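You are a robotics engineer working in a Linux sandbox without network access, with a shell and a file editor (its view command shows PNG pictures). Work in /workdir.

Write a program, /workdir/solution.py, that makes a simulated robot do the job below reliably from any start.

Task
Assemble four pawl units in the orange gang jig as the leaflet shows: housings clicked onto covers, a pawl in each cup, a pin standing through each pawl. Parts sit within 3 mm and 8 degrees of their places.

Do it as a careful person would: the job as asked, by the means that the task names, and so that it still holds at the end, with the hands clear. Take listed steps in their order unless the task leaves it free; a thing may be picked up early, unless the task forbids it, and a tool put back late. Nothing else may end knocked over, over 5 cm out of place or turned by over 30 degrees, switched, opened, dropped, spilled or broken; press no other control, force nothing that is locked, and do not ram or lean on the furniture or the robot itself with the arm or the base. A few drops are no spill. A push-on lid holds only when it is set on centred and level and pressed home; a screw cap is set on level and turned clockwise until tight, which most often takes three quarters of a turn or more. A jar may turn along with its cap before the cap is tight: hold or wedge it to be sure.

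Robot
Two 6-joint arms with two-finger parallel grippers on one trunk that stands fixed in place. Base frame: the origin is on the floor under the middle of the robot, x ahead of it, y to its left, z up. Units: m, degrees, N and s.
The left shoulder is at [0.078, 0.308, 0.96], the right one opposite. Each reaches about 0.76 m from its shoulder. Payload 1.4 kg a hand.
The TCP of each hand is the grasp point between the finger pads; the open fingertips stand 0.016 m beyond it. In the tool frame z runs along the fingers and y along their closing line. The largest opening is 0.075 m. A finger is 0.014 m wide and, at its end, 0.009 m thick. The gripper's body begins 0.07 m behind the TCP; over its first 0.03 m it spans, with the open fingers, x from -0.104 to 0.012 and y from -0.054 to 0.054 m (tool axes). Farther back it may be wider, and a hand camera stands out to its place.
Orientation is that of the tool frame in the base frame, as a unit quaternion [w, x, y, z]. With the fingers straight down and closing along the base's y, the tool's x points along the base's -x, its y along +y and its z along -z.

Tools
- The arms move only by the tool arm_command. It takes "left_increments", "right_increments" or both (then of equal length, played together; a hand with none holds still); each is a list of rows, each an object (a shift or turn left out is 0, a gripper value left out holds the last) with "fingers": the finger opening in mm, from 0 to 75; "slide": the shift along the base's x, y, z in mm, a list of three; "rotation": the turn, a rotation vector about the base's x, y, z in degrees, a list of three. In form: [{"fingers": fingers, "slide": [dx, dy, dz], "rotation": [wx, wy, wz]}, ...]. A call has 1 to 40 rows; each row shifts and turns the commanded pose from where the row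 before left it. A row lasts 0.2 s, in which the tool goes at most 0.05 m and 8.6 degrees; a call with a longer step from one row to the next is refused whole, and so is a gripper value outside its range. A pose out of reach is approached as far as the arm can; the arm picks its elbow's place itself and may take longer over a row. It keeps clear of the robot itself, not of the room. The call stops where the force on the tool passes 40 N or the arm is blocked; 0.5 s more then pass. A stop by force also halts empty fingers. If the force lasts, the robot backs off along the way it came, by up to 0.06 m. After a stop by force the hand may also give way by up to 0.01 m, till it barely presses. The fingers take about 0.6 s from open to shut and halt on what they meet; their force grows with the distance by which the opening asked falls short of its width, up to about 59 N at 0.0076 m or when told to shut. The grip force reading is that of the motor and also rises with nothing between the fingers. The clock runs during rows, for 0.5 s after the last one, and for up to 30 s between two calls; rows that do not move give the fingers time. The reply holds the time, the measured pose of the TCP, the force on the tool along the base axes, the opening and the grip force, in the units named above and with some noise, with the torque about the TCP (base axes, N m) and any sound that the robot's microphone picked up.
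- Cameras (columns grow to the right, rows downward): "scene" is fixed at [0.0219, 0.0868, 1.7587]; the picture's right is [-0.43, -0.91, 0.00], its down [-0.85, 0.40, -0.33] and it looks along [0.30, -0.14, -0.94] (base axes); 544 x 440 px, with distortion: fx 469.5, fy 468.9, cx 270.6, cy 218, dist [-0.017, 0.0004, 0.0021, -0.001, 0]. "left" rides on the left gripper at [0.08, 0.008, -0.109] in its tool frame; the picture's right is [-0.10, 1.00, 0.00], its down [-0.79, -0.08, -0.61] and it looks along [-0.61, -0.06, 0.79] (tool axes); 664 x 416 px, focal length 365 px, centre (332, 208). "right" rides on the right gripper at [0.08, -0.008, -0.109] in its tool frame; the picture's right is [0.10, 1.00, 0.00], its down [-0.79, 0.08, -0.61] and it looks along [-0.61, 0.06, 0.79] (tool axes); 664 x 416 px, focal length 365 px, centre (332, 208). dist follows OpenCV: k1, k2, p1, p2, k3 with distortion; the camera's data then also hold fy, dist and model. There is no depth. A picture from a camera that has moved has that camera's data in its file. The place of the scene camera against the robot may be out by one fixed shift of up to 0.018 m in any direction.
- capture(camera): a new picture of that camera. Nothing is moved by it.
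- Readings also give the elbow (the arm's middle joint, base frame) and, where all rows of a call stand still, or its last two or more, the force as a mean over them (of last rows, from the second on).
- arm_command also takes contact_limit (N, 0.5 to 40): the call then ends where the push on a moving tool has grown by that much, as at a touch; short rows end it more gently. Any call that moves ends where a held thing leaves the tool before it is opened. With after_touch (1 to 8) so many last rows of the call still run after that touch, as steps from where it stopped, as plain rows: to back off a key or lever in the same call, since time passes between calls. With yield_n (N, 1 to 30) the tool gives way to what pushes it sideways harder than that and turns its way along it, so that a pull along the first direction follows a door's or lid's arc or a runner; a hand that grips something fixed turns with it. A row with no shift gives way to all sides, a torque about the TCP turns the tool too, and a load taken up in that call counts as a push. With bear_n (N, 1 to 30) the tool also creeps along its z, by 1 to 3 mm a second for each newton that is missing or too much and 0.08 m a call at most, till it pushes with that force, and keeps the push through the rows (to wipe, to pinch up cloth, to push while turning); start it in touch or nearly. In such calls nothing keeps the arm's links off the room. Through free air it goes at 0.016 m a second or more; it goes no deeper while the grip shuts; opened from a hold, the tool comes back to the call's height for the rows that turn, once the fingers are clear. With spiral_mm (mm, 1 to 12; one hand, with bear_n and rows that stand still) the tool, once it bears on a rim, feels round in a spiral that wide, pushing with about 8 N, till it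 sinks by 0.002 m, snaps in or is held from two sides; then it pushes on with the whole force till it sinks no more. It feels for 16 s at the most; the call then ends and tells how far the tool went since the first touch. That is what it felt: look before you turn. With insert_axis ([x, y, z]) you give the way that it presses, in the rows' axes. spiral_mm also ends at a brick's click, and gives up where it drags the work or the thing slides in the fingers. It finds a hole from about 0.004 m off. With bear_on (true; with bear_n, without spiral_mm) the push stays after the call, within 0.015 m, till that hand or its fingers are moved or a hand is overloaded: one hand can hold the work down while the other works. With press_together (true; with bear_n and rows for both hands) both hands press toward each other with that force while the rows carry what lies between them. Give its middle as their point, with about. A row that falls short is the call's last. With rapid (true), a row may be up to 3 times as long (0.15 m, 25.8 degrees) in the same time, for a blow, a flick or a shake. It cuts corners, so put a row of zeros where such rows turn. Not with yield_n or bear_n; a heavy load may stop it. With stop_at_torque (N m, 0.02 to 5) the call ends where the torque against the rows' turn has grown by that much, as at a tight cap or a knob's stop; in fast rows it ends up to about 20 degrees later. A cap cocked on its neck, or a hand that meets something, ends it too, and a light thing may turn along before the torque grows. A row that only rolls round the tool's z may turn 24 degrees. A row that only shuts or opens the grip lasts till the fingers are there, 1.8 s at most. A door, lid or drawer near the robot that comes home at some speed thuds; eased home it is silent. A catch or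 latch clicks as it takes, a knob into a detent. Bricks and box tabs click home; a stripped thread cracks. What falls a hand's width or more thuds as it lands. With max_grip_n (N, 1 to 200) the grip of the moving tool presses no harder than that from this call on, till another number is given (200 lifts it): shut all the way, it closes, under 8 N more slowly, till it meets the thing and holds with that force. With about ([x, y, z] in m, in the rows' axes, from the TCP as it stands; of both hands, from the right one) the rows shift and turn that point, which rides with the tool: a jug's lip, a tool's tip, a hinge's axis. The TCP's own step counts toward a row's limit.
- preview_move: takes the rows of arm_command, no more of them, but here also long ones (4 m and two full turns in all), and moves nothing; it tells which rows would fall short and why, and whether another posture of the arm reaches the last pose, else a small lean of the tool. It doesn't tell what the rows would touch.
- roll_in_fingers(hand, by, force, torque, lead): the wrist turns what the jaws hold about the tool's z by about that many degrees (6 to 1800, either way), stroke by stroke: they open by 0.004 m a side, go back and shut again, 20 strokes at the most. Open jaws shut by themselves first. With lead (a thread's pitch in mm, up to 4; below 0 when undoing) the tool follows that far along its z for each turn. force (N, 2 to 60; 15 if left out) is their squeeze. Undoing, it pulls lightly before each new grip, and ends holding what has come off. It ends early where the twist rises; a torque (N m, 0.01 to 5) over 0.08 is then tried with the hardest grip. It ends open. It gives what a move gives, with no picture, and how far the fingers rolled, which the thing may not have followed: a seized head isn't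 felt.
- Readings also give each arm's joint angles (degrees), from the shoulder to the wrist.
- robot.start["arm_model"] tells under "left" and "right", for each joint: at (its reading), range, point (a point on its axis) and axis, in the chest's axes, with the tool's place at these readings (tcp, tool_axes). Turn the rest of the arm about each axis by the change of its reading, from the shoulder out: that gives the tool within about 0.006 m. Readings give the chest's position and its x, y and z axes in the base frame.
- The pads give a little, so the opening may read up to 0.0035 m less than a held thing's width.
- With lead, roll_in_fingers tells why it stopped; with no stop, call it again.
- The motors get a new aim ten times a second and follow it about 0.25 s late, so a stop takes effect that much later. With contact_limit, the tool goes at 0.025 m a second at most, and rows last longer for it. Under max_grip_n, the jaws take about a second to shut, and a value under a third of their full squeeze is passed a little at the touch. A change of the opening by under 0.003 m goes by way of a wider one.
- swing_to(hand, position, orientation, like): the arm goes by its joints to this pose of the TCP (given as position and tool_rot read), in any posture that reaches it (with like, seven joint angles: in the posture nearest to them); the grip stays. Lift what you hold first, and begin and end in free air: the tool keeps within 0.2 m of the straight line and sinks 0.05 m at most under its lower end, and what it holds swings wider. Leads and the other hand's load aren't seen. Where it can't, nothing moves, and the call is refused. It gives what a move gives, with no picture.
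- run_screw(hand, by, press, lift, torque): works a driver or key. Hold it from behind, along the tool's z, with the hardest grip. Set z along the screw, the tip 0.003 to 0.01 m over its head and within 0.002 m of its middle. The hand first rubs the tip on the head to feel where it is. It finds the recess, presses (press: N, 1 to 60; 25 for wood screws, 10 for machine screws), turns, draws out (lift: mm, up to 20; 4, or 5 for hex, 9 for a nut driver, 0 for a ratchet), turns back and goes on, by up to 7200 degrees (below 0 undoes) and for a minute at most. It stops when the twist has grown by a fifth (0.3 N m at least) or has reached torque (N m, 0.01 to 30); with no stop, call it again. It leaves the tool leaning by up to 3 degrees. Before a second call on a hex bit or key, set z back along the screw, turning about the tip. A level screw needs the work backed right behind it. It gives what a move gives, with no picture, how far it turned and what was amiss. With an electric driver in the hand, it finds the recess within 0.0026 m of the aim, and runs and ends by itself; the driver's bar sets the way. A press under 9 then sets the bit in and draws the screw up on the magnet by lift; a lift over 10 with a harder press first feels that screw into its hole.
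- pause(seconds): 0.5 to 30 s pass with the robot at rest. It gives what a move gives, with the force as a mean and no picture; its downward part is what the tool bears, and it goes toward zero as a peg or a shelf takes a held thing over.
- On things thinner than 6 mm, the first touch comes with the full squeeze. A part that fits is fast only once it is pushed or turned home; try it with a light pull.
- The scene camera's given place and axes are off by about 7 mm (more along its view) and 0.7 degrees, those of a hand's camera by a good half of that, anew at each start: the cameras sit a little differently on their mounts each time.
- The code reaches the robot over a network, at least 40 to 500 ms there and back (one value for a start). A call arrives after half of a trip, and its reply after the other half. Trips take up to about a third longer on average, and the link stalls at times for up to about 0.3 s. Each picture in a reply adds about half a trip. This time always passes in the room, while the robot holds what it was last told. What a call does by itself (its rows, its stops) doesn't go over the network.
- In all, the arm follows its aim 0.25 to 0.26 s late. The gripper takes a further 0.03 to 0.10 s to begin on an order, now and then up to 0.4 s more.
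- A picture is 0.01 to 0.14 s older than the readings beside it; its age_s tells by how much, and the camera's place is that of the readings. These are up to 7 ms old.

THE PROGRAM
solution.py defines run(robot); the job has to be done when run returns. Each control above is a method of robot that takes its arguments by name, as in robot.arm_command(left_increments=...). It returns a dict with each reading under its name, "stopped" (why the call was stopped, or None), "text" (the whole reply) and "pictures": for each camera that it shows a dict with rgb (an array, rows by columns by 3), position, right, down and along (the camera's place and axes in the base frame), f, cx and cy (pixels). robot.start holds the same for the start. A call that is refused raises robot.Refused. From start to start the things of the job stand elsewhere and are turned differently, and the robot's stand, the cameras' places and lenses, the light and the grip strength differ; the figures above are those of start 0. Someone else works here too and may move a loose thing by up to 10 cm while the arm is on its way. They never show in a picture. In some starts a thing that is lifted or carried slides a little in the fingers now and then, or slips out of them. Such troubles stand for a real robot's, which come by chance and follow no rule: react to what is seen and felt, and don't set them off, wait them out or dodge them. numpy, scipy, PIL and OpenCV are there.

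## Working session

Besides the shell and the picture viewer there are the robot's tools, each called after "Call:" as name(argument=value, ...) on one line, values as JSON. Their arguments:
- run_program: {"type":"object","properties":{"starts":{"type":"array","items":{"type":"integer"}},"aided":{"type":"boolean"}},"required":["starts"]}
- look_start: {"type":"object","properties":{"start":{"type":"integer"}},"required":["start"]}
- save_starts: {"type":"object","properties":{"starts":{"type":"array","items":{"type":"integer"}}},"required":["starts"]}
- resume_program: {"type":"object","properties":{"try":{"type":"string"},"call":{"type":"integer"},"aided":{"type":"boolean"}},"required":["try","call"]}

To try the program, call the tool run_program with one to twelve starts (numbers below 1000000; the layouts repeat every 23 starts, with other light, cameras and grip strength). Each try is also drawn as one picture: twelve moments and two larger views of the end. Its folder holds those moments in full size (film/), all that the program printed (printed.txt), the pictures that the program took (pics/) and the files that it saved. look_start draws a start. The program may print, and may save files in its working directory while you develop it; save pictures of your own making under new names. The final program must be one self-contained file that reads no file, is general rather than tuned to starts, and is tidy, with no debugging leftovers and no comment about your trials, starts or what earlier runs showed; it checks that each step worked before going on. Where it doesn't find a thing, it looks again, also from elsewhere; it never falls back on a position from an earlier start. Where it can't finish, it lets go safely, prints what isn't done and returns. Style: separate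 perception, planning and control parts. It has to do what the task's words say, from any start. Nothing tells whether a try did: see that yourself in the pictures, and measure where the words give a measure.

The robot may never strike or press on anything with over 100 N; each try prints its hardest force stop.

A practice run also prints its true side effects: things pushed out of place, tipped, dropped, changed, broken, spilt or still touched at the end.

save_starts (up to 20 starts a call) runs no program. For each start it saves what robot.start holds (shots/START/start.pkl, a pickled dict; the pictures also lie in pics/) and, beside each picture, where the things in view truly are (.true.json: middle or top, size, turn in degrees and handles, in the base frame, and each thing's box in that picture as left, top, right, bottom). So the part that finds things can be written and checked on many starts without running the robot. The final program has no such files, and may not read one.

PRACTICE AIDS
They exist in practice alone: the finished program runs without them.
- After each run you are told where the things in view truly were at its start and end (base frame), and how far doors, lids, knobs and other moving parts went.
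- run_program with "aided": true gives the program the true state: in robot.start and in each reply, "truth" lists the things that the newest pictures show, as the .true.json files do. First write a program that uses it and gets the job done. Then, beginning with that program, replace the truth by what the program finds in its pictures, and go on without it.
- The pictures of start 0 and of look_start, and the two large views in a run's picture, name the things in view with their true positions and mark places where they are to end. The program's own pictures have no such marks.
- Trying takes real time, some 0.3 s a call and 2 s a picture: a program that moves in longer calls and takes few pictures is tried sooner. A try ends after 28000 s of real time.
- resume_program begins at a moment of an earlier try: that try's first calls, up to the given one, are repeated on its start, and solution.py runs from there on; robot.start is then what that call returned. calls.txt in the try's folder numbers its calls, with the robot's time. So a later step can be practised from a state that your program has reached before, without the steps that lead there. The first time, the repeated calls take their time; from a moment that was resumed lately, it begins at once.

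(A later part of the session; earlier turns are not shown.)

```bash
cd /workdir; cat src/d_track.py
```

```text
# ============================================================================
# Perception
# ============================================================================

# Weights of red, green and blue; the least of their sums falls off toward the outside of each kind of edge.
CUES = {"white": [(0.1, 0.45, 0.45)], "orange": [(1, 0, 0)], "blue": [(0, 0, 1)], "dark": [(-0.2, -0.4, -0.4)],
        "grey": [(0.5, 0, -1), (-1, 0, 0.5)], "on orange": [(-1, 0, 0)], "any": [(0.33, 0.33, 0.33)],
        "neutral": [(1, 0, -1), (-1, 0, 1)], "pale": [(1, 0, 0), (0, 0, 1)]}


class Values:
    """Estimated numbers."""

    def __init__(self, values):
        self.values = np.array(values, float)
        self.size = self.values.size

    def nudge(self, change):
        self.values = self.values + change.reshape(self.values.shape)


class Placed:
    """Something with an estimated pose."""

    size = 6

    def __init__(self, frame):
        self.pose = frame

    def nudge(self, change):
        self.pose = self.pose @ from_twist(change)


class Body(Placed):
    """A thing of known shape. While a hand carries it, its pose is given in that camera's axes.

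    A `loose` one may be moved by others, a `buried` one is out of sight, and `misses` counts the
    latest pictures in a row that should have shown it and did not.
    """

    buried, misses = False, 0

    def __init__(self, kind, frame, carrier=None):
        super().__init__(frame)
        self.kind, self.shape, self.carrier, self.loose = kind, shape_of(kind), carrier, kind in PARTS

    @property
    def small(self):
        return self.shape.radius < 20

    @property
    def middle(self):
        return apply(self.pose, self.shape.middle)


class Belief:
    """One joint Gaussian over the errors of all that is estimated."""

    def __init__(self):
        self.nodes, self.cov = [], np.zeros((0, 0))

    def span(self, *nodes):
        starts = dict(zip(self.nodes, np.cumsum([0] + [node.size for node in self.nodes])))
        return np.concatenate([starts[node] + np.arange(node.size) for node in nodes])

    def of(self, *nodes):
        span = self.span(*nodes)
        return self.cov[np.ix_(span, span)]

    def tie(self, node, noise, parents=()):
        """Makes a node's error the sum of noise and of its parents' errors, each through a matrix."""
        if node not in self.nodes:
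            self.nodes.append(node)
            self.cov = np.pad(self.cov, (0, node.size))
        rows, own = np.zeros((node.size, len(self.cov))), self.span(node)
        for parent, matrix in parents:
            rows[:, self.span(parent)] += matrix
        cross = rows @ self.cov
        self.cov[own], self.cov[:, own] = cross, cross.T
        self.cov[np.ix_(own, own)] = cross @ rows.T + noise

    def loosen(self, node, noise):
        self.tie(node, noise, [(node, np.eye(node.size))])

    def drop(self, node):
        own = self.span(node)
        self.cov = np.delete(np.delete(self.cov, own, 0), own, 1)
        self.nodes.remove(node)

    def update(self, nodes, information, pull):
        """Takes in a measurement of some nodes, given in information form."""
        span = self.span(*nodes)
        gain = self.cov[:, span] @ np.linalg.inv(np.eye(len(span)) + information @ self.of(*nodes))
        self.cov = self.cov - gain @ information @ self.cov[span]
        self.cov = (self.cov + self.cov.T) / 2
        nudge_all(self.nodes, gain @ pull)

    def measure(self, nodes, rows, residuals, deviations):
        weighted = np.transpose(rows) / np.square(deviations)
        self.update(nodes, weighted @ rows, weighted @ residuals)


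def nudge_all(nodes, change):
    for node, part in zip(nodes, np.split(change, np.cumsum([node.size for node in nodes]))):
        node.nudge(part)


def camera_pose(picture):
    return pose(1000 * np.asarray(picture["position"], float),
                orthogonal(np.c_[picture["right"], picture["down"], picture["along"]]))


def tool_pose(reply, side):
    return pose(1000 * np.asarray(reply[side + "_position"], float),
                Rotation.from_quat(np.roll(reply[side + "_tool_rot"], -1)).as_matrix())


class Rig:
    """Where a hand and its camera truly are, given what the motors read.

    Each link is off its motor by an offset, a sag under load, a share of the gear's play and a
    remainder that wanders as the arm moves. Every picture refines these, and also the `bloom`:
    by how many pixels this camera shows each kind of edge too far out.
    """

    PLAY = 0.145 * DEG
    WANDER = np.array([0.08, 0.1, 0.1, 0.15, 0.15, 0.15]) * DEG

    def __init__(self, belief, start, side):
        self.belief, self.side, self.chain = belief, side, Chain(start, side)
        self.outward = np.sign(self.chain.points[0, 1])
        self.mount = inv(tool_pose(start, side)) @ camera_pose(start["pictures"][side])
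        self.hand = Body("hand", inv(self.mount), side)
        self.errors = Values([np.zeros(6), np.zeros(6), (1, 0, 0, 0, 0.7, 0.7), np.zeros(6)])
        self.table, self.bloom = Values([740.0]), Values(np.zeros(len(CUES)))
        self.joints, self.play = self.chain.posture(tool_pose(start, side)), np.zeros(6)
        self.held, self.sureness = None, 0.0
        deviations = np.r_[np.full(6, 2 * DEG), np.full(6, 0.3 * DEG), np.full(6, 0.3), self.WANDER]
        belief.tie(self.errors, np.diag(deviations ** 2))
        belief.tie(self.table, np.diag([12.0 ** 2]))
        belief.tie(self.bloom, 0.35 ** 2 * np.eye(len(CUES)))
        lever = adjoint(self.mount)
        belief.tie(self.hand, lever @ spread(4.5, 0.4) @ lever.T)
        self.open_to(1000 * start[side + "_width"])

    def open_to(self, width):
        self.width, self.hand.shape = width, shape_of("hand").opened(width)

    def follow(self, read_tool):
        joints = self.chain.posture(read_tool)
        travel = np.abs(joints - self.joints) / DEG
        self.joints, self.play = joints, self.play_at(joints)
        self.unsettle(np.exp(-travel / 3 - np.linalg.norm(travel) / 40))

    def unsettle(self, kept):
        """Forgets all but a share of what is known of the wandering remainder."""
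        scale = np.r_[np.ones(18), np.broadcast_to(kept, 6)]
        self.errors.values = self.errors.values * scale.reshape(4, 6)
        noise = np.r_[np.zeros(18), self.WANDER ** 2] * (1 - scale ** 2)
        self.belief.tie(self.errors, np.diag(noise), [(self.errors, np.diag(scale))])

    def play_at(self, joints):
        return np.clip(self.play - (joints - self.joints), -self.PLAY, self.PLAY)

    def causes(self, joints):
        return np.array([np.ones(6), self.chain.loads(joints), self.play_at(joints), np.ones(6)])

    def links(self, joints):
        return joints + (self.errors.values * self.causes(joints)).sum(0)

    def tool(self, joints=None):
        return raised(self.chain.forward(self.links(self.joints if joints is None else joints)),
                      -self.table.values[0])

    def camera(self):
        return self.tool() @ inv(self.hand.pose)

    def camera_parents(self):
        """How the camera's pose hangs on what is estimated."""
        links = self.links(self.joints)
        points, axes = self.chain.screws(links)
        to_camera = adjoint(self.hand.pose @ inv(self.chain.forward(links)))
        by_link = to_camera @ np.c_[np.cross(points, axes), axes].T
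        return [(self.errors, np.hstack([by_link * cause for cause in self.causes(self.joints)])),
                (self.table, -to_camera[:, 2:3]), (self.hand, -adjoint(self.hand.pose))]

    def rough_postures(self, tools):
        """What the motors would read with the hand at many poses, to within a degree."""
        return self.chain.inverse(raised(tools, self.table.values[0])) + self.joints - self.links(self.joints)

    def rough_tools(self, postures):
        return raised(self.chain.forward(postures - self.joints + self.links(self.joints)), -self.table.values[0])

    def posture(self, tool):
        """What the motors will read once the hand has gone from here to this pose."""
        links, joints = self.chain.posture(raised(tool, self.table.values[0])), self.joints
        for _ in range(12):
            joints = joints + links - self.links(joints)
        return joints


def sample(image, pixels):
    pixels = np.asarray(pixels, np.float32)
    return cv2.remap(image, pixels[..., 0], pixels[..., 1], cv2.INTER_LINEAR, borderMode=cv2.BORDER_REPLICATE)


def ramp(values, low, high):
    return np.clip((values - low) / (high - low), 0, 1)


def surroundings(image):
    """An image with its small dark spots filled in."""
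    return cv2.morphologyEx(image, cv2.MORPH_CLOSE, np.ones((55, 55), np.uint8))


class View(Placed):
    """One picture of a hand's camera, with that camera's estimated pose."""

    def __init__(self, picture, rig):
        super().__init__(rig.camera())
        self.rig, self.rgb = rig, np.asarray(picture["rgb"], np.float32)
        self.focal = float(picture["f"])
        self.centre = np.array([picture["cx"], picture["cy"]], float) - 0.5
        self.limit = np.array([self.rgb.shape[1] - 1, 0.76 * self.rgb.shape[0]])
        self.clear = np.ones(self.rgb.shape[:2], bool)
        self.images, self.scores = {}, {}

    def pixels(self, points):
        """Projects points that are given in the camera's axes."""
        return points[..., :2] / np.maximum(points[..., 2:], 1) * self.focal + self.centre

    def project(self, points):
        return self.pixels(apply(inv(self.pose), points))

    def inside(self, pixels, margin=0):
        """Whether pixels lie in the part of the picture that the palm leaves free."""
        return np.all((pixels >= margin) & (pixels <= self.limit - margin), axis=-1)

    def shows(self, pixels):
        column, row = np.moveaxis(np.clip(pixels, 0, self.limit).astype(int), -1, 0)
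        return self.inside(pixels, 2) & self.clear[row, column]

    def to_camera(self, body):
        return body.pose if body.carrier else inv(self.pose) @ body.pose

    def mask_out(self, bodies):
        """Notes which pixels the hand and its load cover."""
        covered = np.zeros(self.rgb.shape[:2], np.uint8)
        for body in bodies:
            for corners in body.shape.lumps():
                outline = np.clip(self.pixels(apply(body.pose, corners)), -3000, 3000)
                cv2.fillConvexPoly(covered, cv2.convexHull(np.round(outline).astype(np.int32)), 1)
        self.clear = cv2.dilate(covered, np.ones((9, 9), np.uint8)) == 0

    def cue(self, name, blur=0):
        """A grey picture in which the named material is brighter than what lies around it."""
        if (name, blur) not in self.images:
            self.images[name, blur] = cv2.GaussianBlur(self.cue(name), (0, 0), blur) if blur \
                else np.min([self.rgb @ weights for weights in np.float32(CUES[name])], axis=0)
        return self.images[name, blur]

    def material(self, name):
        """A picture that steps up by about one where the named material begins."""
        if (name, "material") not in self.images:
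            colours = cv2.GaussianBlur(self.rgb, (0, 0), 0.7) + 4
            red, green, blue = np.moveaxis(colours, -1, 0)
            if name == "orange":
                image = ramp(red / green, 1.25, 1.5) * ramp(red, 35, 60)
            elif name == "white":
                image = np.log(np.maximum(colours.min(-1), 50))
            elif name == "blue":
                table = (green > 1.2 * red) & (blue > 0.95 * green) & (blue < 1.4 * green) & (green > 40)
                cast = np.median((blue / green)[table]) if table.any() else 1.15
                image = ramp(blue / green / cast, 1.08, 1.22) * ramp(blue, 45, 70)
            else:
                tint = np.clip(np.maximum(blue - 0.75 * red, red - 1.2 * blue), 0, 120)
                teal = np.log(green / red)
                teal -= np.median(teal[~self.clear])
                table = surroundings(teal)
                image = np.maximum(ramp(tint / (surroundings(tint) + 1), 0.36, 0.22),
                                   ramp(table, 0.08, 0.14) * ramp(teal / np.maximum(table, 0.1), 0.45, 0.25))
                image *= ramp(red / blue, 1.9, 1.6) * ramp(blue, 150, 115)
            self.images[name, "material"] = image.astype(np.float32)
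        return self.images[name, "material"]


def first_met(view, points, bodies, beyond=False):
    """The number of the first body on the sight line to each point (in the camera's axes), or past it; else -1."""
    rays, met = unit(points), np.full(len(points), -1)
    far = np.linalg.norm(points, axis=1) + 500 * beyond
    for number, body in enumerate(bodies):
        frame = view.to_camera(body)
        middle, back = apply(frame, body.shape.middle), inv(frame)
        near = np.nonzero(middle @ middle - (rays @ middle) ** 2 < body.shape.radius ** 2)[0]
        if len(near):
            distances = body.shape.meets(back[:3, 3], rays[near] @ back[:3, :3].T, far[near])
            met[near[distances < far[near]]], far[near] = number, distances
    return met


class Edges:
    """The edge samples of one body that a view shows, about one to three pixels."""

    def __init__(self, view, body, others):
        self.view, self.body = view, body
        shape, frame = body.shape, view.to_camera(body)
        back = frame[:3, :3].T
        points, first, second = apply(frame, shape.points), shape.first @ back, shape.second @ back
        facing_first, facing_second = (first * points).sum(1) < 0, (second * points).sum(1) < 0
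        across = np.cross(unit(points), shape.tangents @ back)
        extent = np.linalg.norm(across, axis=1) * shape.length * view.focal / np.maximum(points[:, 2], 1)
        usable = np.where(shape.rim, facing_second, facing_first != facing_second)
        usable &= (points[:, 2] > 15) & view.inside(view.pixels(points), 4)
        index = np.nonzero(usable)[0]
        index = index[np.diff(np.r_[0, np.cumsum(extent[index])] // (1.5 if body.small else 3)) > 0]
        points, rim, across = points[index], shape.rim[index, None], unit(across[index])
        flank = np.where(rim, shape.first[index] * (1, 1, 0) @ back, first[index] + second[index])
        across *= np.sign((across * flank).sum(1))[:, None]
        lift = 1.3 * shape.voxel
        outer = points + lift * np.where(rim, unit(flank) / 2 + second[index], across)
        keep = first_met(view, outer - lift / 2 * unit(points), [body]) < 0
        keep[keep] = first_met(view, outer[keep] - 1.5 * unit(points[keep]), others) < 0
        if shape.shade:
            beside, outline = points + np.maximum(1.5 * lift, 0.004 * points[:, 2:]) * across, keep & ~rim[:, 0]
            unlike = np.array([other.shape.shade != shape.shade for other in (body, *others)] + [True])
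            keep[outline] = unlike[first_met(view, beside[outline], (body, *others), beyond=True)]
        if keep.any() and not body.carrier:
            keep[keep] = view.shows(view.pixels(points[keep]))
        self.index, self.across = index[keep], across[keep] @ back.T
        self.extent = np.maximum(extent[self.index], 1.5 if body.small else 3)
        self.cues = shape.cues[self.index]
        self.project()

    def project(self):
        """Projects the samples anew; `rows` gives their shift in pixels per twist of the body and bloom."""
        view, shape, frame = self.view, self.body.shape, self.view.to_camera(self.body)
        rotation = frame[:3, :3]
        local = shape.points[self.index]
        points = apply(frame, local)
        self.pixels, self.depth = view.pixels(points), points[:, 2]
        along = view.pixels(points + 0.1 * shape.tangents[self.index] @ rotation.T) - self.pixels
        outward = view.pixels(points + 0.1 * self.across @ rotation.T) - self.pixels
        normals = unit(along[:, ::-1] * (1, -1))
        self.normals = normals * np.where((normals * outward).sum(1) < 0, -1, 1)[:, None]
        scaled = self.normals * view.focal / points[:, 2:]
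        by_point = np.c_[scaled, -(scaled * points[:, :2]).sum(1) / self.depth] @ rotation
        self.rows = np.c_[by_point, np.cross(local, by_point), self.cues[:, None] == np.array(list(CUES))]
        self.pixels += (self.rows[:, 6:] @ view.rig.bloom.values)[:, None] * self.normals

    def greys(self, pixels, blur=0):
        """Each sample's cue at a row of pixels."""
        greys = np.zeros(pixels.shape[:2], np.float32)
        for cue in set(self.cues):
            greys[self.cues == cue] = sample(self.view.cue(cue, blur), pixels[self.cues == cue])
        return greys

    def slide(self, deviation):
        """Offsets along the normals after the one shift of the whole outline that suits the picture best."""
        steps = np.linspace(-3, 3, 2 * int(min(2 * deviation, 16)) + 1) * deviation
        shifts = grid(steps, steps)
        gain = np.median(self.depth) / self.depth
        blur = 1 if deviation < 10 else 2
        pixels = self.pixels[:, None] + gain[:, None, None] * shifts
        inner, outer = (self.greys(pixels + k * blur * self.normals[:, None], blur) for k in (-1.5, 1.5))
        step = np.clip(8 * (inner - outer) / (np.abs(inner) + np.abs(outer) + 50), -1, 1)
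        step[self.cues == "any"] = np.abs(step[self.cues == "any"]) / 2
        merit = self.extent @ step / self.extent.sum() - 0.012 * (shifts ** 2).sum(1) / deviation ** 2
        return gain * (self.normals @ shifts[merit.argmax()]), np.full(len(gain), ramp(merit.max(), 0.1, 0.5))

    def search(self, reach):
        """Offset in pixels along the normal, and strength, of the likeliest edge at each sample."""
        reach = np.broadcast_to(reach, len(self.index))[:, None]
        half = int(2 * reach.max()) + 6
        offsets = np.arange(-half, half + 1) * 0.5
        line = self.pixels[:, None] + offsets[:, None] * self.normals[:, None]
        sideways = (self.normals[:, ::-1] * (1, -1) * np.minimum(self.extent / 3, 1.5)[:, None])[:, None]
        profile = sum(self.greys(line + k * sideways) for k in (-1, 0, 1)) / 3
        slope = -2 * ndimage.gaussian_filter1d(profile, 1.2, axis=1, order=1)
        slope[self.cues == "any"] = np.abs(slope[self.cues == "any"])
        contrast = slope / (np.abs(ndimage.gaussian_filter1d(profile, 3, axis=1)) + 25)
        peak = (slope >= np.roll(slope, 1, 1)) & (slope > np.roll(slope, -1, 1)) & (np.abs(offsets) <= reach)
        merit = (peak & self.view.inside(line, 1)) * np.sqrt(np.clip(contrast, 0, 0.4)) \
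            * np.exp(-(offsets / reach) ** 2)
        rows, best = np.arange(len(line)), np.clip(merit.argmax(1), 1, 2 * half - 1)
        before, at, after = (slope[rows, best + k] for k in (-1, 0, 1))
        fine = np.clip((before - after) / np.minimum(before - 2 * at + after, -1e-6) / 2, -1, 1)
        return offsets[best] + fine / 2, ramp(contrast[rows, best], 0.025, 0.095) * (merit[rows, best] > 0)

    def agreement(self):
        """The length of edge, in pixels, that the picture bears out, and the length that it should."""
        offsets, strength = self.search(2.0)
        return np.array([np.minimum(1, 2 * strength) * np.exp(-(offsets / 1.2) ** 2) @ self.extent,
                         self.extent.sum()])


class Fit:
    """Trial poses for views and bodies, under which the bodies' edges lie on the pictures'.

    `shares` tells for each body how much of its visible edge was found, `lengths` how long that edge is.
    """

    REACHES = (9, 7, 5, 3.5, 2.5, 2, 2)

    def __init__(self, scene, views, bodies):
        self.belief = scene.belief
        self.nodes = [*views, *bodies, *dict.fromkeys(view.rig.bloom for view in views)]
        self.prior = self.belief.of(*self.nodes)
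        self.state = np.zeros(len(self.prior))
        self.information, self.pull = np.zeros_like(self.prior), np.zeros(len(self.prior))
        saved, edges = [dict(vars(node)) for node in self.nodes], []
        for step, reach in enumerate(self.REACHES):
            if step in (0, 3):
                edges = [Edges(view, body, scene.others(view, body)) for view in views for body in bodies]
                edges = [edge for edge in edges if len(edge.index) >= 6]
            self._solve([self._measure(edge, reach, slide=step == 0) for edge in edges], reach)
            self._restore(saved)
            nudge_all(self.nodes, self.state)
            for edge in edges:
                edge.project()
        totals = {body: sum((e.agreement() for e in edges if e.body is body), np.zeros(2)) for body in bodies}
        self.lengths = {body: length for body, (_, length) in totals.items()}
        self.shares = {body: found / max(length, 1) for body, (found, length) in totals.items()}
        self.poses = {body: body.pose for body in bodies}
        self._restore(saved)

    def _restore(self, saved):
        for node, fields in zip(self.nodes, saved):
            vars(node).update(fields)

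    def _measure(self, edges, reach, slide):
        starts = dict(zip(self.nodes, np.cumsum([0] + [node.size for node in self.nodes])))
        link = np.zeros((6 + len(CUES), len(self.state)))
        link[:6, starts[edges.body] + np.arange(6)] = np.eye(6)
        link[6:, starts[edges.view.rig.bloom] + np.arange(len(CUES))] = np.eye(len(CUES))
        if not edges.body.carrier:
            link[:6, starts[edges.view] + np.arange(6)] = -adjoint(inv(edges.view.to_camera(edges.body)))
        deviations = np.sqrt(np.abs((edges.rows @ (link @ self.prior @ link.T) * edges.rows).sum(1)))
        typical = np.percentile(deviations, 70)
        offsets, strength = edges.slide(min(typical, 20)) if slide and typical > 2 \
            else edges.search(np.clip(3 * deviations, 2.5, max(reach, 2.5)))
        weights = strength * edges.extent / 3 / max(1.0, edges.extent.sum() / 600) ** 0.5
        pixel = np.median(edges.depth) / edges.view.focal
        slop = np.diag(np.r_[[pixel] * 3, [pixel / edges.body.shape.radius] * 3, np.ones(len(CUES))] ** 2) / 16
        return link, edges.rows, offsets + edges.rows @ link @ self.state, weights, slop, slide and typical > 2

    def _solve(self, measurements, reach):
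        """Robust least squares; `slop` keeps any one outline from counting as exact."""
        for scale in reach * np.array([0.6, 0.4, 0.3, 0.25]):
            self.information, self.pull = np.zeros_like(self.prior), np.zeros(len(self.prior))
            for link, rows, offsets, weights, slop, slid in measurements:
                misfit = (offsets - rows @ link @ self.state) / scale * (not slid)
                weighted = rows.T * (weights / (1 + misfit ** 2) ** 2 / max(0.5, reach / 4) ** 2)
                soft = link.T @ np.linalg.inv(np.eye(len(link)) + weighted @ rows @ slop * (100 if slid else 1))
                self.information += soft @ weighted @ rows @ link
                self.pull += soft @ weighted @ offsets
            self.state = self.prior @ np.linalg.solve(np.eye(len(self.state)) + self.information @ self.prior,
                                                      self.pull)

    def commit(self):
        self.belief.update(self.nodes, self.information, self.pull)
```

```bash
cd /workdir; cat src/e_scene.py src/f_small.py
```

```text
class Scene:
    """All that is known of the table and of the two hands."""

    def __init__(self, start):
        self.belief, self.bodies, self.views = Belief(), [], []
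        self.rigs = {side: Rig(self.belief, start, side) for side in SIDES}

    def all(self, *kinds):
        return [body for body in self.bodies if body.kind in kinds]

    def one(self, kind):
        return next(iter(self.all(kind)), None)

    def standing(self):
        return [body for body in self.bodies if not body.carrier]

    def others(self, view, body):
        """The bodies that may hide this one in a view, or show behind it."""
        carried = (view.rig.hand, view.rig.held) if body.carrier else ()
        return [other for other in (*carried, *self.standing()) if other not in (body, None) and other.kind != "leaflet"]

    def put(self, body, frame, noise, parents=()):
        """Gives a body a new pose, whose error hangs on those of the parents."""
        body.pose = frame
        self.belief.tie(body, noise, parents)
        if body not in self.bodies:
            self.bodies.append(body)

    def put_on(self, body, support, relative, noise):
        self.put(body, support.pose @ relative, noise, [(support, adjoint(inv(relative)))])

    def put_seen(self, body, frame, view, noise):
        """Enters a body at the height of `frame` on the sight line from a view."""
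        to_world = np.kron(np.eye(2), frame[:3, :3])
        ray = frame[:3, 3] - view.pose[:3, 3]
        level = np.diag([1.0, 1, 1, 0, 0, 1])
        level[:3, 2] -= ray / ray[2]
        self.put(body, frame, to_world.T @ noise @ to_world,
                 [(view, to_world.T @ level @ to_world @ adjoint(inv(frame) @ view.pose))])

    def forget(self, body):
        self.bodies.remove(body)
        self.belief.drop(body)

    def bench(self):
        """The near right and far left corner of the bench; a cautious guess while the rack is unknown."""
        rack = self.one("rack")
        return np.add(BENCH, rack.pose[:2, 3]) if rack else np.array([(300, -450), (900, 450)])

    def grab(self, rig, body):
        """Moves a body into the hand that has closed on it, and so centred it between the pads."""
        frame = inv(rig.camera()) @ body.pose
        parents = [(node, -adjoint(inv(frame)) @ matrix) for node, matrix in rig.camera_parents()]
        self.put(body, frame, np.zeros((6, 6)), [(body, np.eye(6)), *parents])
        body.carrier, rig.held, rig.sureness = rig.side, body, 1.0
        self.stir(rig, (0.3, 2, 0.2), (2, 1.5, 2.5))
        self.belief.loosen(body, spread(0, (0, 0, 4 * (body.kind == "pawl"))))
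        in_hand = inv(rig.hand.pose) @ body.pose
        closing, pinch = in_hand[1, :3], np.array(PINCHES[body.kind])
        rows = np.array([np.r_[closing, np.cross(pinch, closing)], np.r_[0, 0, 0, np.cross(UP, closing)]])
        self.belief.measure([body, rig.hand], np.c_[rows, -rows @ adjoint(inv(in_hand))],
                            -np.array([apply(in_hand, pinch)[1], closing[2]]), (0.2, 0.8 * DEG))

    def stir(self, rig, shift, angle):
        """Allows that the held body has moved by so much, in the tool's axes, about where it is pinched."""
        body = rig.held
        lever = adjoint(pose(PINCHES[body.kind], (inv(body.pose) @ rig.hand.pose)[:3, :3]))
        self.belief.loosen(body, lever @ spread(shift, angle) @ lever.T)

    def let_go(self, rig, shift, angle):
        """Leaves the held body where the hand has it, give or take so much."""
        body, rig.held = rig.held, None
        parents = [(node, adjoint(inv(body.pose)) @ matrix) for node, matrix in rig.camera_parents()]
        self.put(body, rig.camera() @ body.pose, spread(shift, angle), [(body, np.eye(6)), *parents])
        body.carrier = None

    def observe(self, side, picture):
        """Takes a picture in: first the fingers or what they hold, then all that stands in view."""
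        rig = self.rigs[side]
        rig.follow(camera_pose(picture) @ inv(rig.mount))
        view = View(picture, rig)
        self.belief.tie(view, spread(0.1, 0.02), rig.camera_parents())
        self.views.append(view)
        if len(self.views) > 16:
            self.belief.drop(self.views.pop(0))
        if rig.held:
            self.track_load(view)
        else:
            self.track(view, [rig.hand])
        view.mask_out([body for body in (rig.hand, rig.held) if body])
        self.track(view, [body for body in self.standing() if worth_tracking(view, body)])
        return view

    def track(self, view, bodies):
        """Fits bodies to a view, leaving out those that the picture doesn't bear out."""
        while bodies:
            fit = Fit(self, [view], bodies)
            view.scores.update({body: (fit.shares[body], fit.lengths[body]) for body in bodies})
            kept = [body for body in bodies if fit.shares[body] > (0.4 if body.loose else 0.25)]
            if not any(fit.lengths[body] for body in bodies if body not in kept):
                fit.commit()
                break
            bodies = kept
        for body, (share, length) in view.scores.items():
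            if length > (50 if body.small else 130):
                body.misses = body.misses + 1 if share < 0.35 else 0

    def track_load(self, view):
        """Fits what the hand holds; where that fits badly, tries whether it has slid or turned in the fingers."""
        rig, body = view.rig, view.rig.held
        start, cov, pinch = body.pose, self.belief.cov.copy(), pose(PINCHES[body.kind])
        closing = (inv(start) @ rig.hand.pose)[:3, 1]

        def tried(shift, spin=0, swing=0):
            body.pose, self.belief.cov = start, cov.copy()
            self.stir(rig, (shift, shift / 8, shift), (shift, 4 * shift, shift))
            body.pose = start @ pinch @ pose(rotation=rot(swing * DEG * closing) @ turn(UP, spin * DEG)) @ inv(pinch)
            self.belief.loosen(body, spread(0, (0, 0, 5 * shift * (body.kind == "pawl"))))
            fit = Fit(self, [view], [body])
            return fit.shares[body] - shift / 20 - abs(swing) / 300, fit, body.pose, self.belief.cov

        trials = [tried(0)]
        if trials[0][0] < 0.9 * rig.sureness:
            trials.append(tried(0.7))
        if max(trial[0] for trial in trials) < max(0.75 * rig.sureness, 0.45):
            spins = range(-45, 46, 15) if body.kind == "pawl" else [0]
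            swings = [0] if body.kind == "pin" else (-16, 0, 16)
            trials += [tried(1.5, spin, swing) for spin, swing in grid(spins, swings)]
        length = trials[0][1].lengths[body]
        _, fit, frame, best_cov = max(trials, key=lambda trial: trial[0] * min(trial[1].lengths[body], length))
        view.scores[body] = fit.shares[body], fit.lengths[body]
        body.pose, self.belief.cov = start, cov
        if fit.shares[body] > 0.45:
            body.pose, self.belief.cov = frame, best_cov
            fit.commit()
            rig.sureness = (rig.sureness + fit.shares[body]) / 2

    def adopt(self, views, guesses, least_share, least_length):
        """Enters the best of some guesses (kind, pose, noise) at one new body, if the views bear it out."""
        def tried(kind, frame, noise):
            body = Body(kind, frame)
            self.put_seen(body, frame, views[-1], noise)
            return body, Fit(self, views, [body])

        merits = []
        for guess in guesses:
            body, fit = tried(*guess)
            good = fit.shares[body] > least_share and fit.lengths[body] > least_length
            merits.append(good * fit.shares[body] * fit.lengths[body] ** 0.25)
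            self.forget(body)
        if max(merits, default=0) == 0:
            return None
        body, fit = tried(*guesses[np.argmax(merits)])
        fit.commit()
        views[-1].scores[body] = fit.shares[body], fit.lengths[body]
        return body


def worth_tracking(view, body):
    middle = apply(inv(view.pose), body.middle)
    reach = 260 if body.small else 520
    return body.kind != "leaflet" and not body.buried and 20 < middle[2] and np.linalg.norm(middle) < reach + body.shape.radius \
        and view.inside(view.pixels(middle), -body.shape.radius * view.focal / middle[2])


def outline_field(views, material, height, cell):
    """The directions in which a material begins, on a level plane, and the plane's points."""
    xs, ys = np.arange(130, 860, cell), np.arange(-680, 680, cell)
    points = np.stack([*np.meshgrid(xs, ys, indexing="ij"), np.full((len(xs), len(ys)), height)], -1)
    total, count = 0, 0
    for view in views:
        pixels = view.project(points)
        seen = view.shows(pixels) & (np.linalg.norm(points - view.pose[:3, 3], axis=-1) < 640)
        level = sample(view.material(material), pixels)
        slope = np.stack([ndimage.gaussian_filter(level, 1.2, order=order) for order in ((1, 0), (0, 1))], -1)
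        total = total + slope / (np.linalg.norm(slope, axis=-1, keepdims=True) + 0.04) * seen[..., None]
        count = count + seen
    return (total / np.maximum(count, 1)[..., None]).astype(np.float32), points


def find_outlines(views, kind, material, height, cell, yaws, least):
    """Yields places where the pictures show a shape's outline, best first, each as its likeliest poses."""
    field, points = outline_field(views, material, height, cell)
    shape = shape_of(kind)
    rim = shape.rim & (shape.cues == material) & (np.abs(shape.points[:, 2] - height) < 7)
    half = int(np.linalg.norm(shape.points[rim, :2], axis=1).max() / cell) + 2
    padded, scores = np.pad(field, ((half, half), (half, half), (0, 0))), []
    for rotation in turn(UP, yaws * DEG):
        stencil = np.zeros((2 * half + 1, 2 * half + 1, 2), np.float32)
        cells = np.round(shape.points[rim] @ rotation[:2].T / cell).astype(int) + half
        np.add.at(stencil, tuple(cells.T), -shape.first[rim] @ rotation[:2].T * shape.length[rim, None])
        scores.append(cv2.matchTemplate(padded, stencil, cv2.TM_CCORR) / shape.length[rim].sum())
    scores = np.array(scores)
    for _ in range(6):
        if scores.max() < least:
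            return
        place = np.unravel_index(scores.argmax(), scores.shape)[1:]
        near = np.linalg.norm(points - points[place], axis=-1) < 45
        local, frames = scores[:, near], []
        for _ in range(2):
            k, cell_index = np.unravel_index(local.argmax(), local.shape)
            frames.append(flat_pose(*points[near][cell_index, :2], 0, yaws[k]))
            local[np.abs((yaws - yaws[k] + 180) % 360 - 180) < 25] = -1
        scores[:, near] = -1
        yield frames


def is_taken(scene, point, margin):
    """Whether a point on the table lies near the middle of a known shell, or under a fixture."""
    return any(np.linalg.norm((body.middle - point)[:2]) < 45 for body in scene.all("cover", "housing")
               if not body.carrier) or \
        any(body.shape.distance(apply(inv(body.pose), point)) < margin
            for body in scene.all("jig", "strip", "rack", "leaflet"))


def discover(scene, view):
    """Looks in one view for the fixtures, covers and housings that are still unknown."""
    def on_table(shift, angle):
        return spread((shift, shift, 0.2), (0.15, 0.15, angle))

    if not scene.one("jig"):
        for frames in find_outlines([view], "jig", "orange", PLATE, 6, np.arange(-45, 45, 5), 0.4):
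            guesses = [("jig", frames[0] @ flat_pose(0, 0, 0, yaw), on_table(6, 3)) for yaw in (0, 90, 180, 270)]
            if scene.adopt([view], guesses, 0.6, 900):
                break
    if not (scene.one("strip") and scene.one("rack")):
        for frames in find_outlines([view], "strip", "blue", 7, 3, np.arange(-90, 90, 4), 0.55):
            if not is_taken(scene, frames[0][:3, 3], 30):
                scene.adopt([view], [(kind, frames[0], on_table(4, 3)) for kind in ("strip", "rack")
                                     if not scene.one(kind)], 0.6, 200)
    if len(scene.all("cover", "housing")) < 2 * len(STATIONS):
        for like, height, least in (("cover", 17, 0.55), ("housing", 9, 0.3)):
            for frames in find_outlines([view], like, "white", height, 2.5, np.arange(-180, 180, 10), least):
                if not is_taken(scene, frames[0][:3, 3], 15):
                    scene.adopt([view], [(kind, frame, on_table(4, 6))
                                         for kind in ("cover", "housing") for frame in frames], 0.65, 130)


def discover_leaflet(scene, views):
    for frames in find_outlines(views, "leaflet", "white", 1, 5, np.arange(-30, 31, 3), 0.35):
        if frames[0][0, 3] > 450:
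            scene.put(Body("leaflet", frames[0]), frames[0], spread(5, 2))
            return


def dark_spots(scene, views, centre, reach):
    """Points around `centre` that look dark in every view that shows them, likeliest first."""
    points = np.stack(np.meshgrid(*(centre[k] + np.arange(-reach, reach, 2.0) for k in (0, 1)),
                                  centre[2] + np.arange(-6, 11, 4), indexing="ij"), -1)
    points = points.reshape(len(points), -1, 3)
    votes, count = 0, 0
    for view in views:
        pixels = view.project(points)
        seen = view.shows(pixels)
        votes = votes + seen * np.log(sample(cv2.GaussianBlur(view.material("grey"), (0, 0), 5), pixels) + 0.05)
        count = count + seen
    darkness = np.exp(votes / np.maximum(count, 1)) * (count >= 2)
    points, darkness = points[darkness > 0.45], darkness[darkness > 0.45]
    for body in scene.standing():
        local = apply(inv(body.pose), points)
        if body.kind in ("strip", "rack"):
            darkness[np.hypot(local[:, 0] - BOLT[0], np.abs(local[:, 1]) - BOLT[1]) < 5] = 0
        else:
            distances = body.shape.distance(local)
            darkness *= (distances > (5 if body.kind == "pawl" else 1)) * np.where(distances < 12, 0.6, 1)
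    while darkness.any():
        spot = points[darkness.argmax()]
        darkness[np.linalg.norm(points - spot, axis=1) < 9] = 0
        yield spot


def tangent_planes(view, spot):
    """Outward normals of the planes through the camera that touch the dark blob at a spot."""
    centre, radius = view.project(spot), 14 * view.focal / apply(inv(view.pose), spot)[2]
    rows, columns = np.indices(view.clear.shape)
    near = np.hypot(columns - centre[0], rows - centre[1]) < radius
    labels = ndimage.label(near & view.clear & (view.material("grey") > 0.5))[0]
    label = view.shows(centre) and labels[int(centre[1]), int(centre[0])]
    if not label:
        return np.zeros((0, 3))
    blob, directions = np.argwhere(labels == label)[:, ::-1], circle(0, 0, 1)
    touches = blob[(blob @ directions.T).argmax(0)] + 0.5 * directions
    normals = np.c_[directions, -((touches - view.centre) * directions).sum(1) / view.focal]
    return unit(normals[view.shows(touches + 2 * directions)]) @ view.pose[:3, :3].T


@functools.cache
def all_rotations():
    heights = np.linspace(1, -1, 330)
    leans = turn(UP, 2.39996 * np.arange(330)) @ turn(LEFT, np.arccos(heights))
    return (leans[:, None] @ turn(UP, np.arange(0, 360, 10) * DEG)).reshape(-1, 3, 3)


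def pawl_poses(views, spot, count=7):
    """The distinct poses of a pawl whose silhouettes best fill the dark blobs at a spot."""
    planes = [tangent_planes(view, spot) for view in views]
    if sum(len(normals) > 10 for normals in planes) < 2:
        return []
    normals = np.vstack(planes)
    levels = np.concatenate([own @ (view.pose[:3, 3] - spot) for own, view in zip(planes, views)])
    rotations, corners = all_rotations(), shape_of("pawl").corners
    corners = corners[ConvexHull(corners).vertices]
    gaps = levels - functools.reduce(np.maximum, (rotations @ corner @ normals.T for corner in corners))
    rows, weights = np.c_[normals, np.ones(len(normals))], np.ones_like(gaps)
    for _ in range(3):
        normal_matrix = (weights @ (rows[:, :, None] * rows[:, None]).reshape(-1, 16)).reshape(-1, 4, 4)
        shifts = np.linalg.solve(normal_matrix + np.diag([0.01, 0.01, 0.01, 5]), ((weights * gaps) @ rows)[..., None])
        weights = 1 / (1 + (gaps - shifts[..., 0] @ rows.T) ** 2 / 0.5)
    merit, frames = weights.mean(1), []
    while len(frames) < count and merit.max() > 0.55:
        best = merit.argmax()
        frames.append(pose(spot + shifts[best, :3, 0], rotations[best]))
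        merit[(rotations * rotations[best]).sum((1, 2)) > 1 + 2 * np.cos(30 * DEG)] = 0
    return frames


def discover_pawls(scene, views, centre, reach):
    """Enters the unknown pawls that some close views show around a point."""
    found = []
    for spot in itertools.islice(dark_spots(scene, views, centre, reach), 14):
        if len(scene.all("pawl")) >= len(STATIONS) or any(np.linalg.norm(p.middle - spot) < 11 for p in found):
            continue
        rough = scene.adopt(views, [("pawl", frame, spread(1, 7)) for frame in pawl_poses(views, spot)], 0.45, 100)
        if rough:
            scene.forget(rough)
            pawl = scene.adopt(views, [("pawl", rough.pose @ flat_pose(0, 0, 0, spin), spread(0.8, 7))
                                       for spin in (0, 120, 240)], 0.7, 100)
            if pawl and any(np.linalg.norm(p.middle - pawl.middle) < 6 for p in scene.all("pawl") if p is not pawl):
                scene.forget(pawl)
            elif pawl:
                settle_flat(scene, pawl)
                found.append(pawl)
    return found


def dropped_poses(kind, frame, seat):
    """Groups of guesses, likelier first, at how a part has come to rest that was let go at `frame` over its seat."""
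    relative = inv(seat) @ frame
    x, y, yaw = *relative[:2, 3], yaw_of(relative)
    leans = [turn(UP, way * DEG) @ turn(LEFT, lean * DEG) @ turn(UP, (yaw - way) * DEG)
             for way, lean in grid(range(0, 360, 30), (16, 33))]
    if kind == "pawl":
        corners = shape_of(kind).corners
        groups = [[flat_pose(x / 2, y / 2, 0, yaw + spin) for spin in (0, -14, 14)],
                  [flat_pose(0, 0, 0, yaw + spin) for spin in range(0, 360, 20)]
                  + [pose(-2 * lean[:, 2] * (1, 1, 0) - (corners @ lean[2]).min() * UP, lean) for lean in leans]]
    elif kind == "pin":
        floor = SEATS["pawl"] - SEATS["pin"]
        groups = [[np.eye(4), flat_pose(x, y, floor)], [pose(floor * UP - 6 * lean[:, 2] * (1, 1, 0), lean) for lean in leans]]
    else:
        groups = [[relative, np.eye(4)], [flat_pose(x, y, z, yaw + spin) for z, spin in grid((0, 6, 12, 20), (-12, 0, 12))]]
    return [seat @ np.array(group) for group in groups]


def settle_flat(scene, body):
    """Takes a body that looks nearly level to be level, and one that is nearly on the table to be on it."""
    if tilt_of(body.pose) < 9:
        up = body.pose[2, :3]
        scene.belief.measure([body], np.eye(6)[3:5], np.cross(UP, up)[:2], np.full(2, DEG))
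        if abs(body.pose[2, 3]) < 2:
            scene.belief.measure([body], np.r_[up, 0, 0, 0][None], -body.pose[2:3, 3], [0.15])
```

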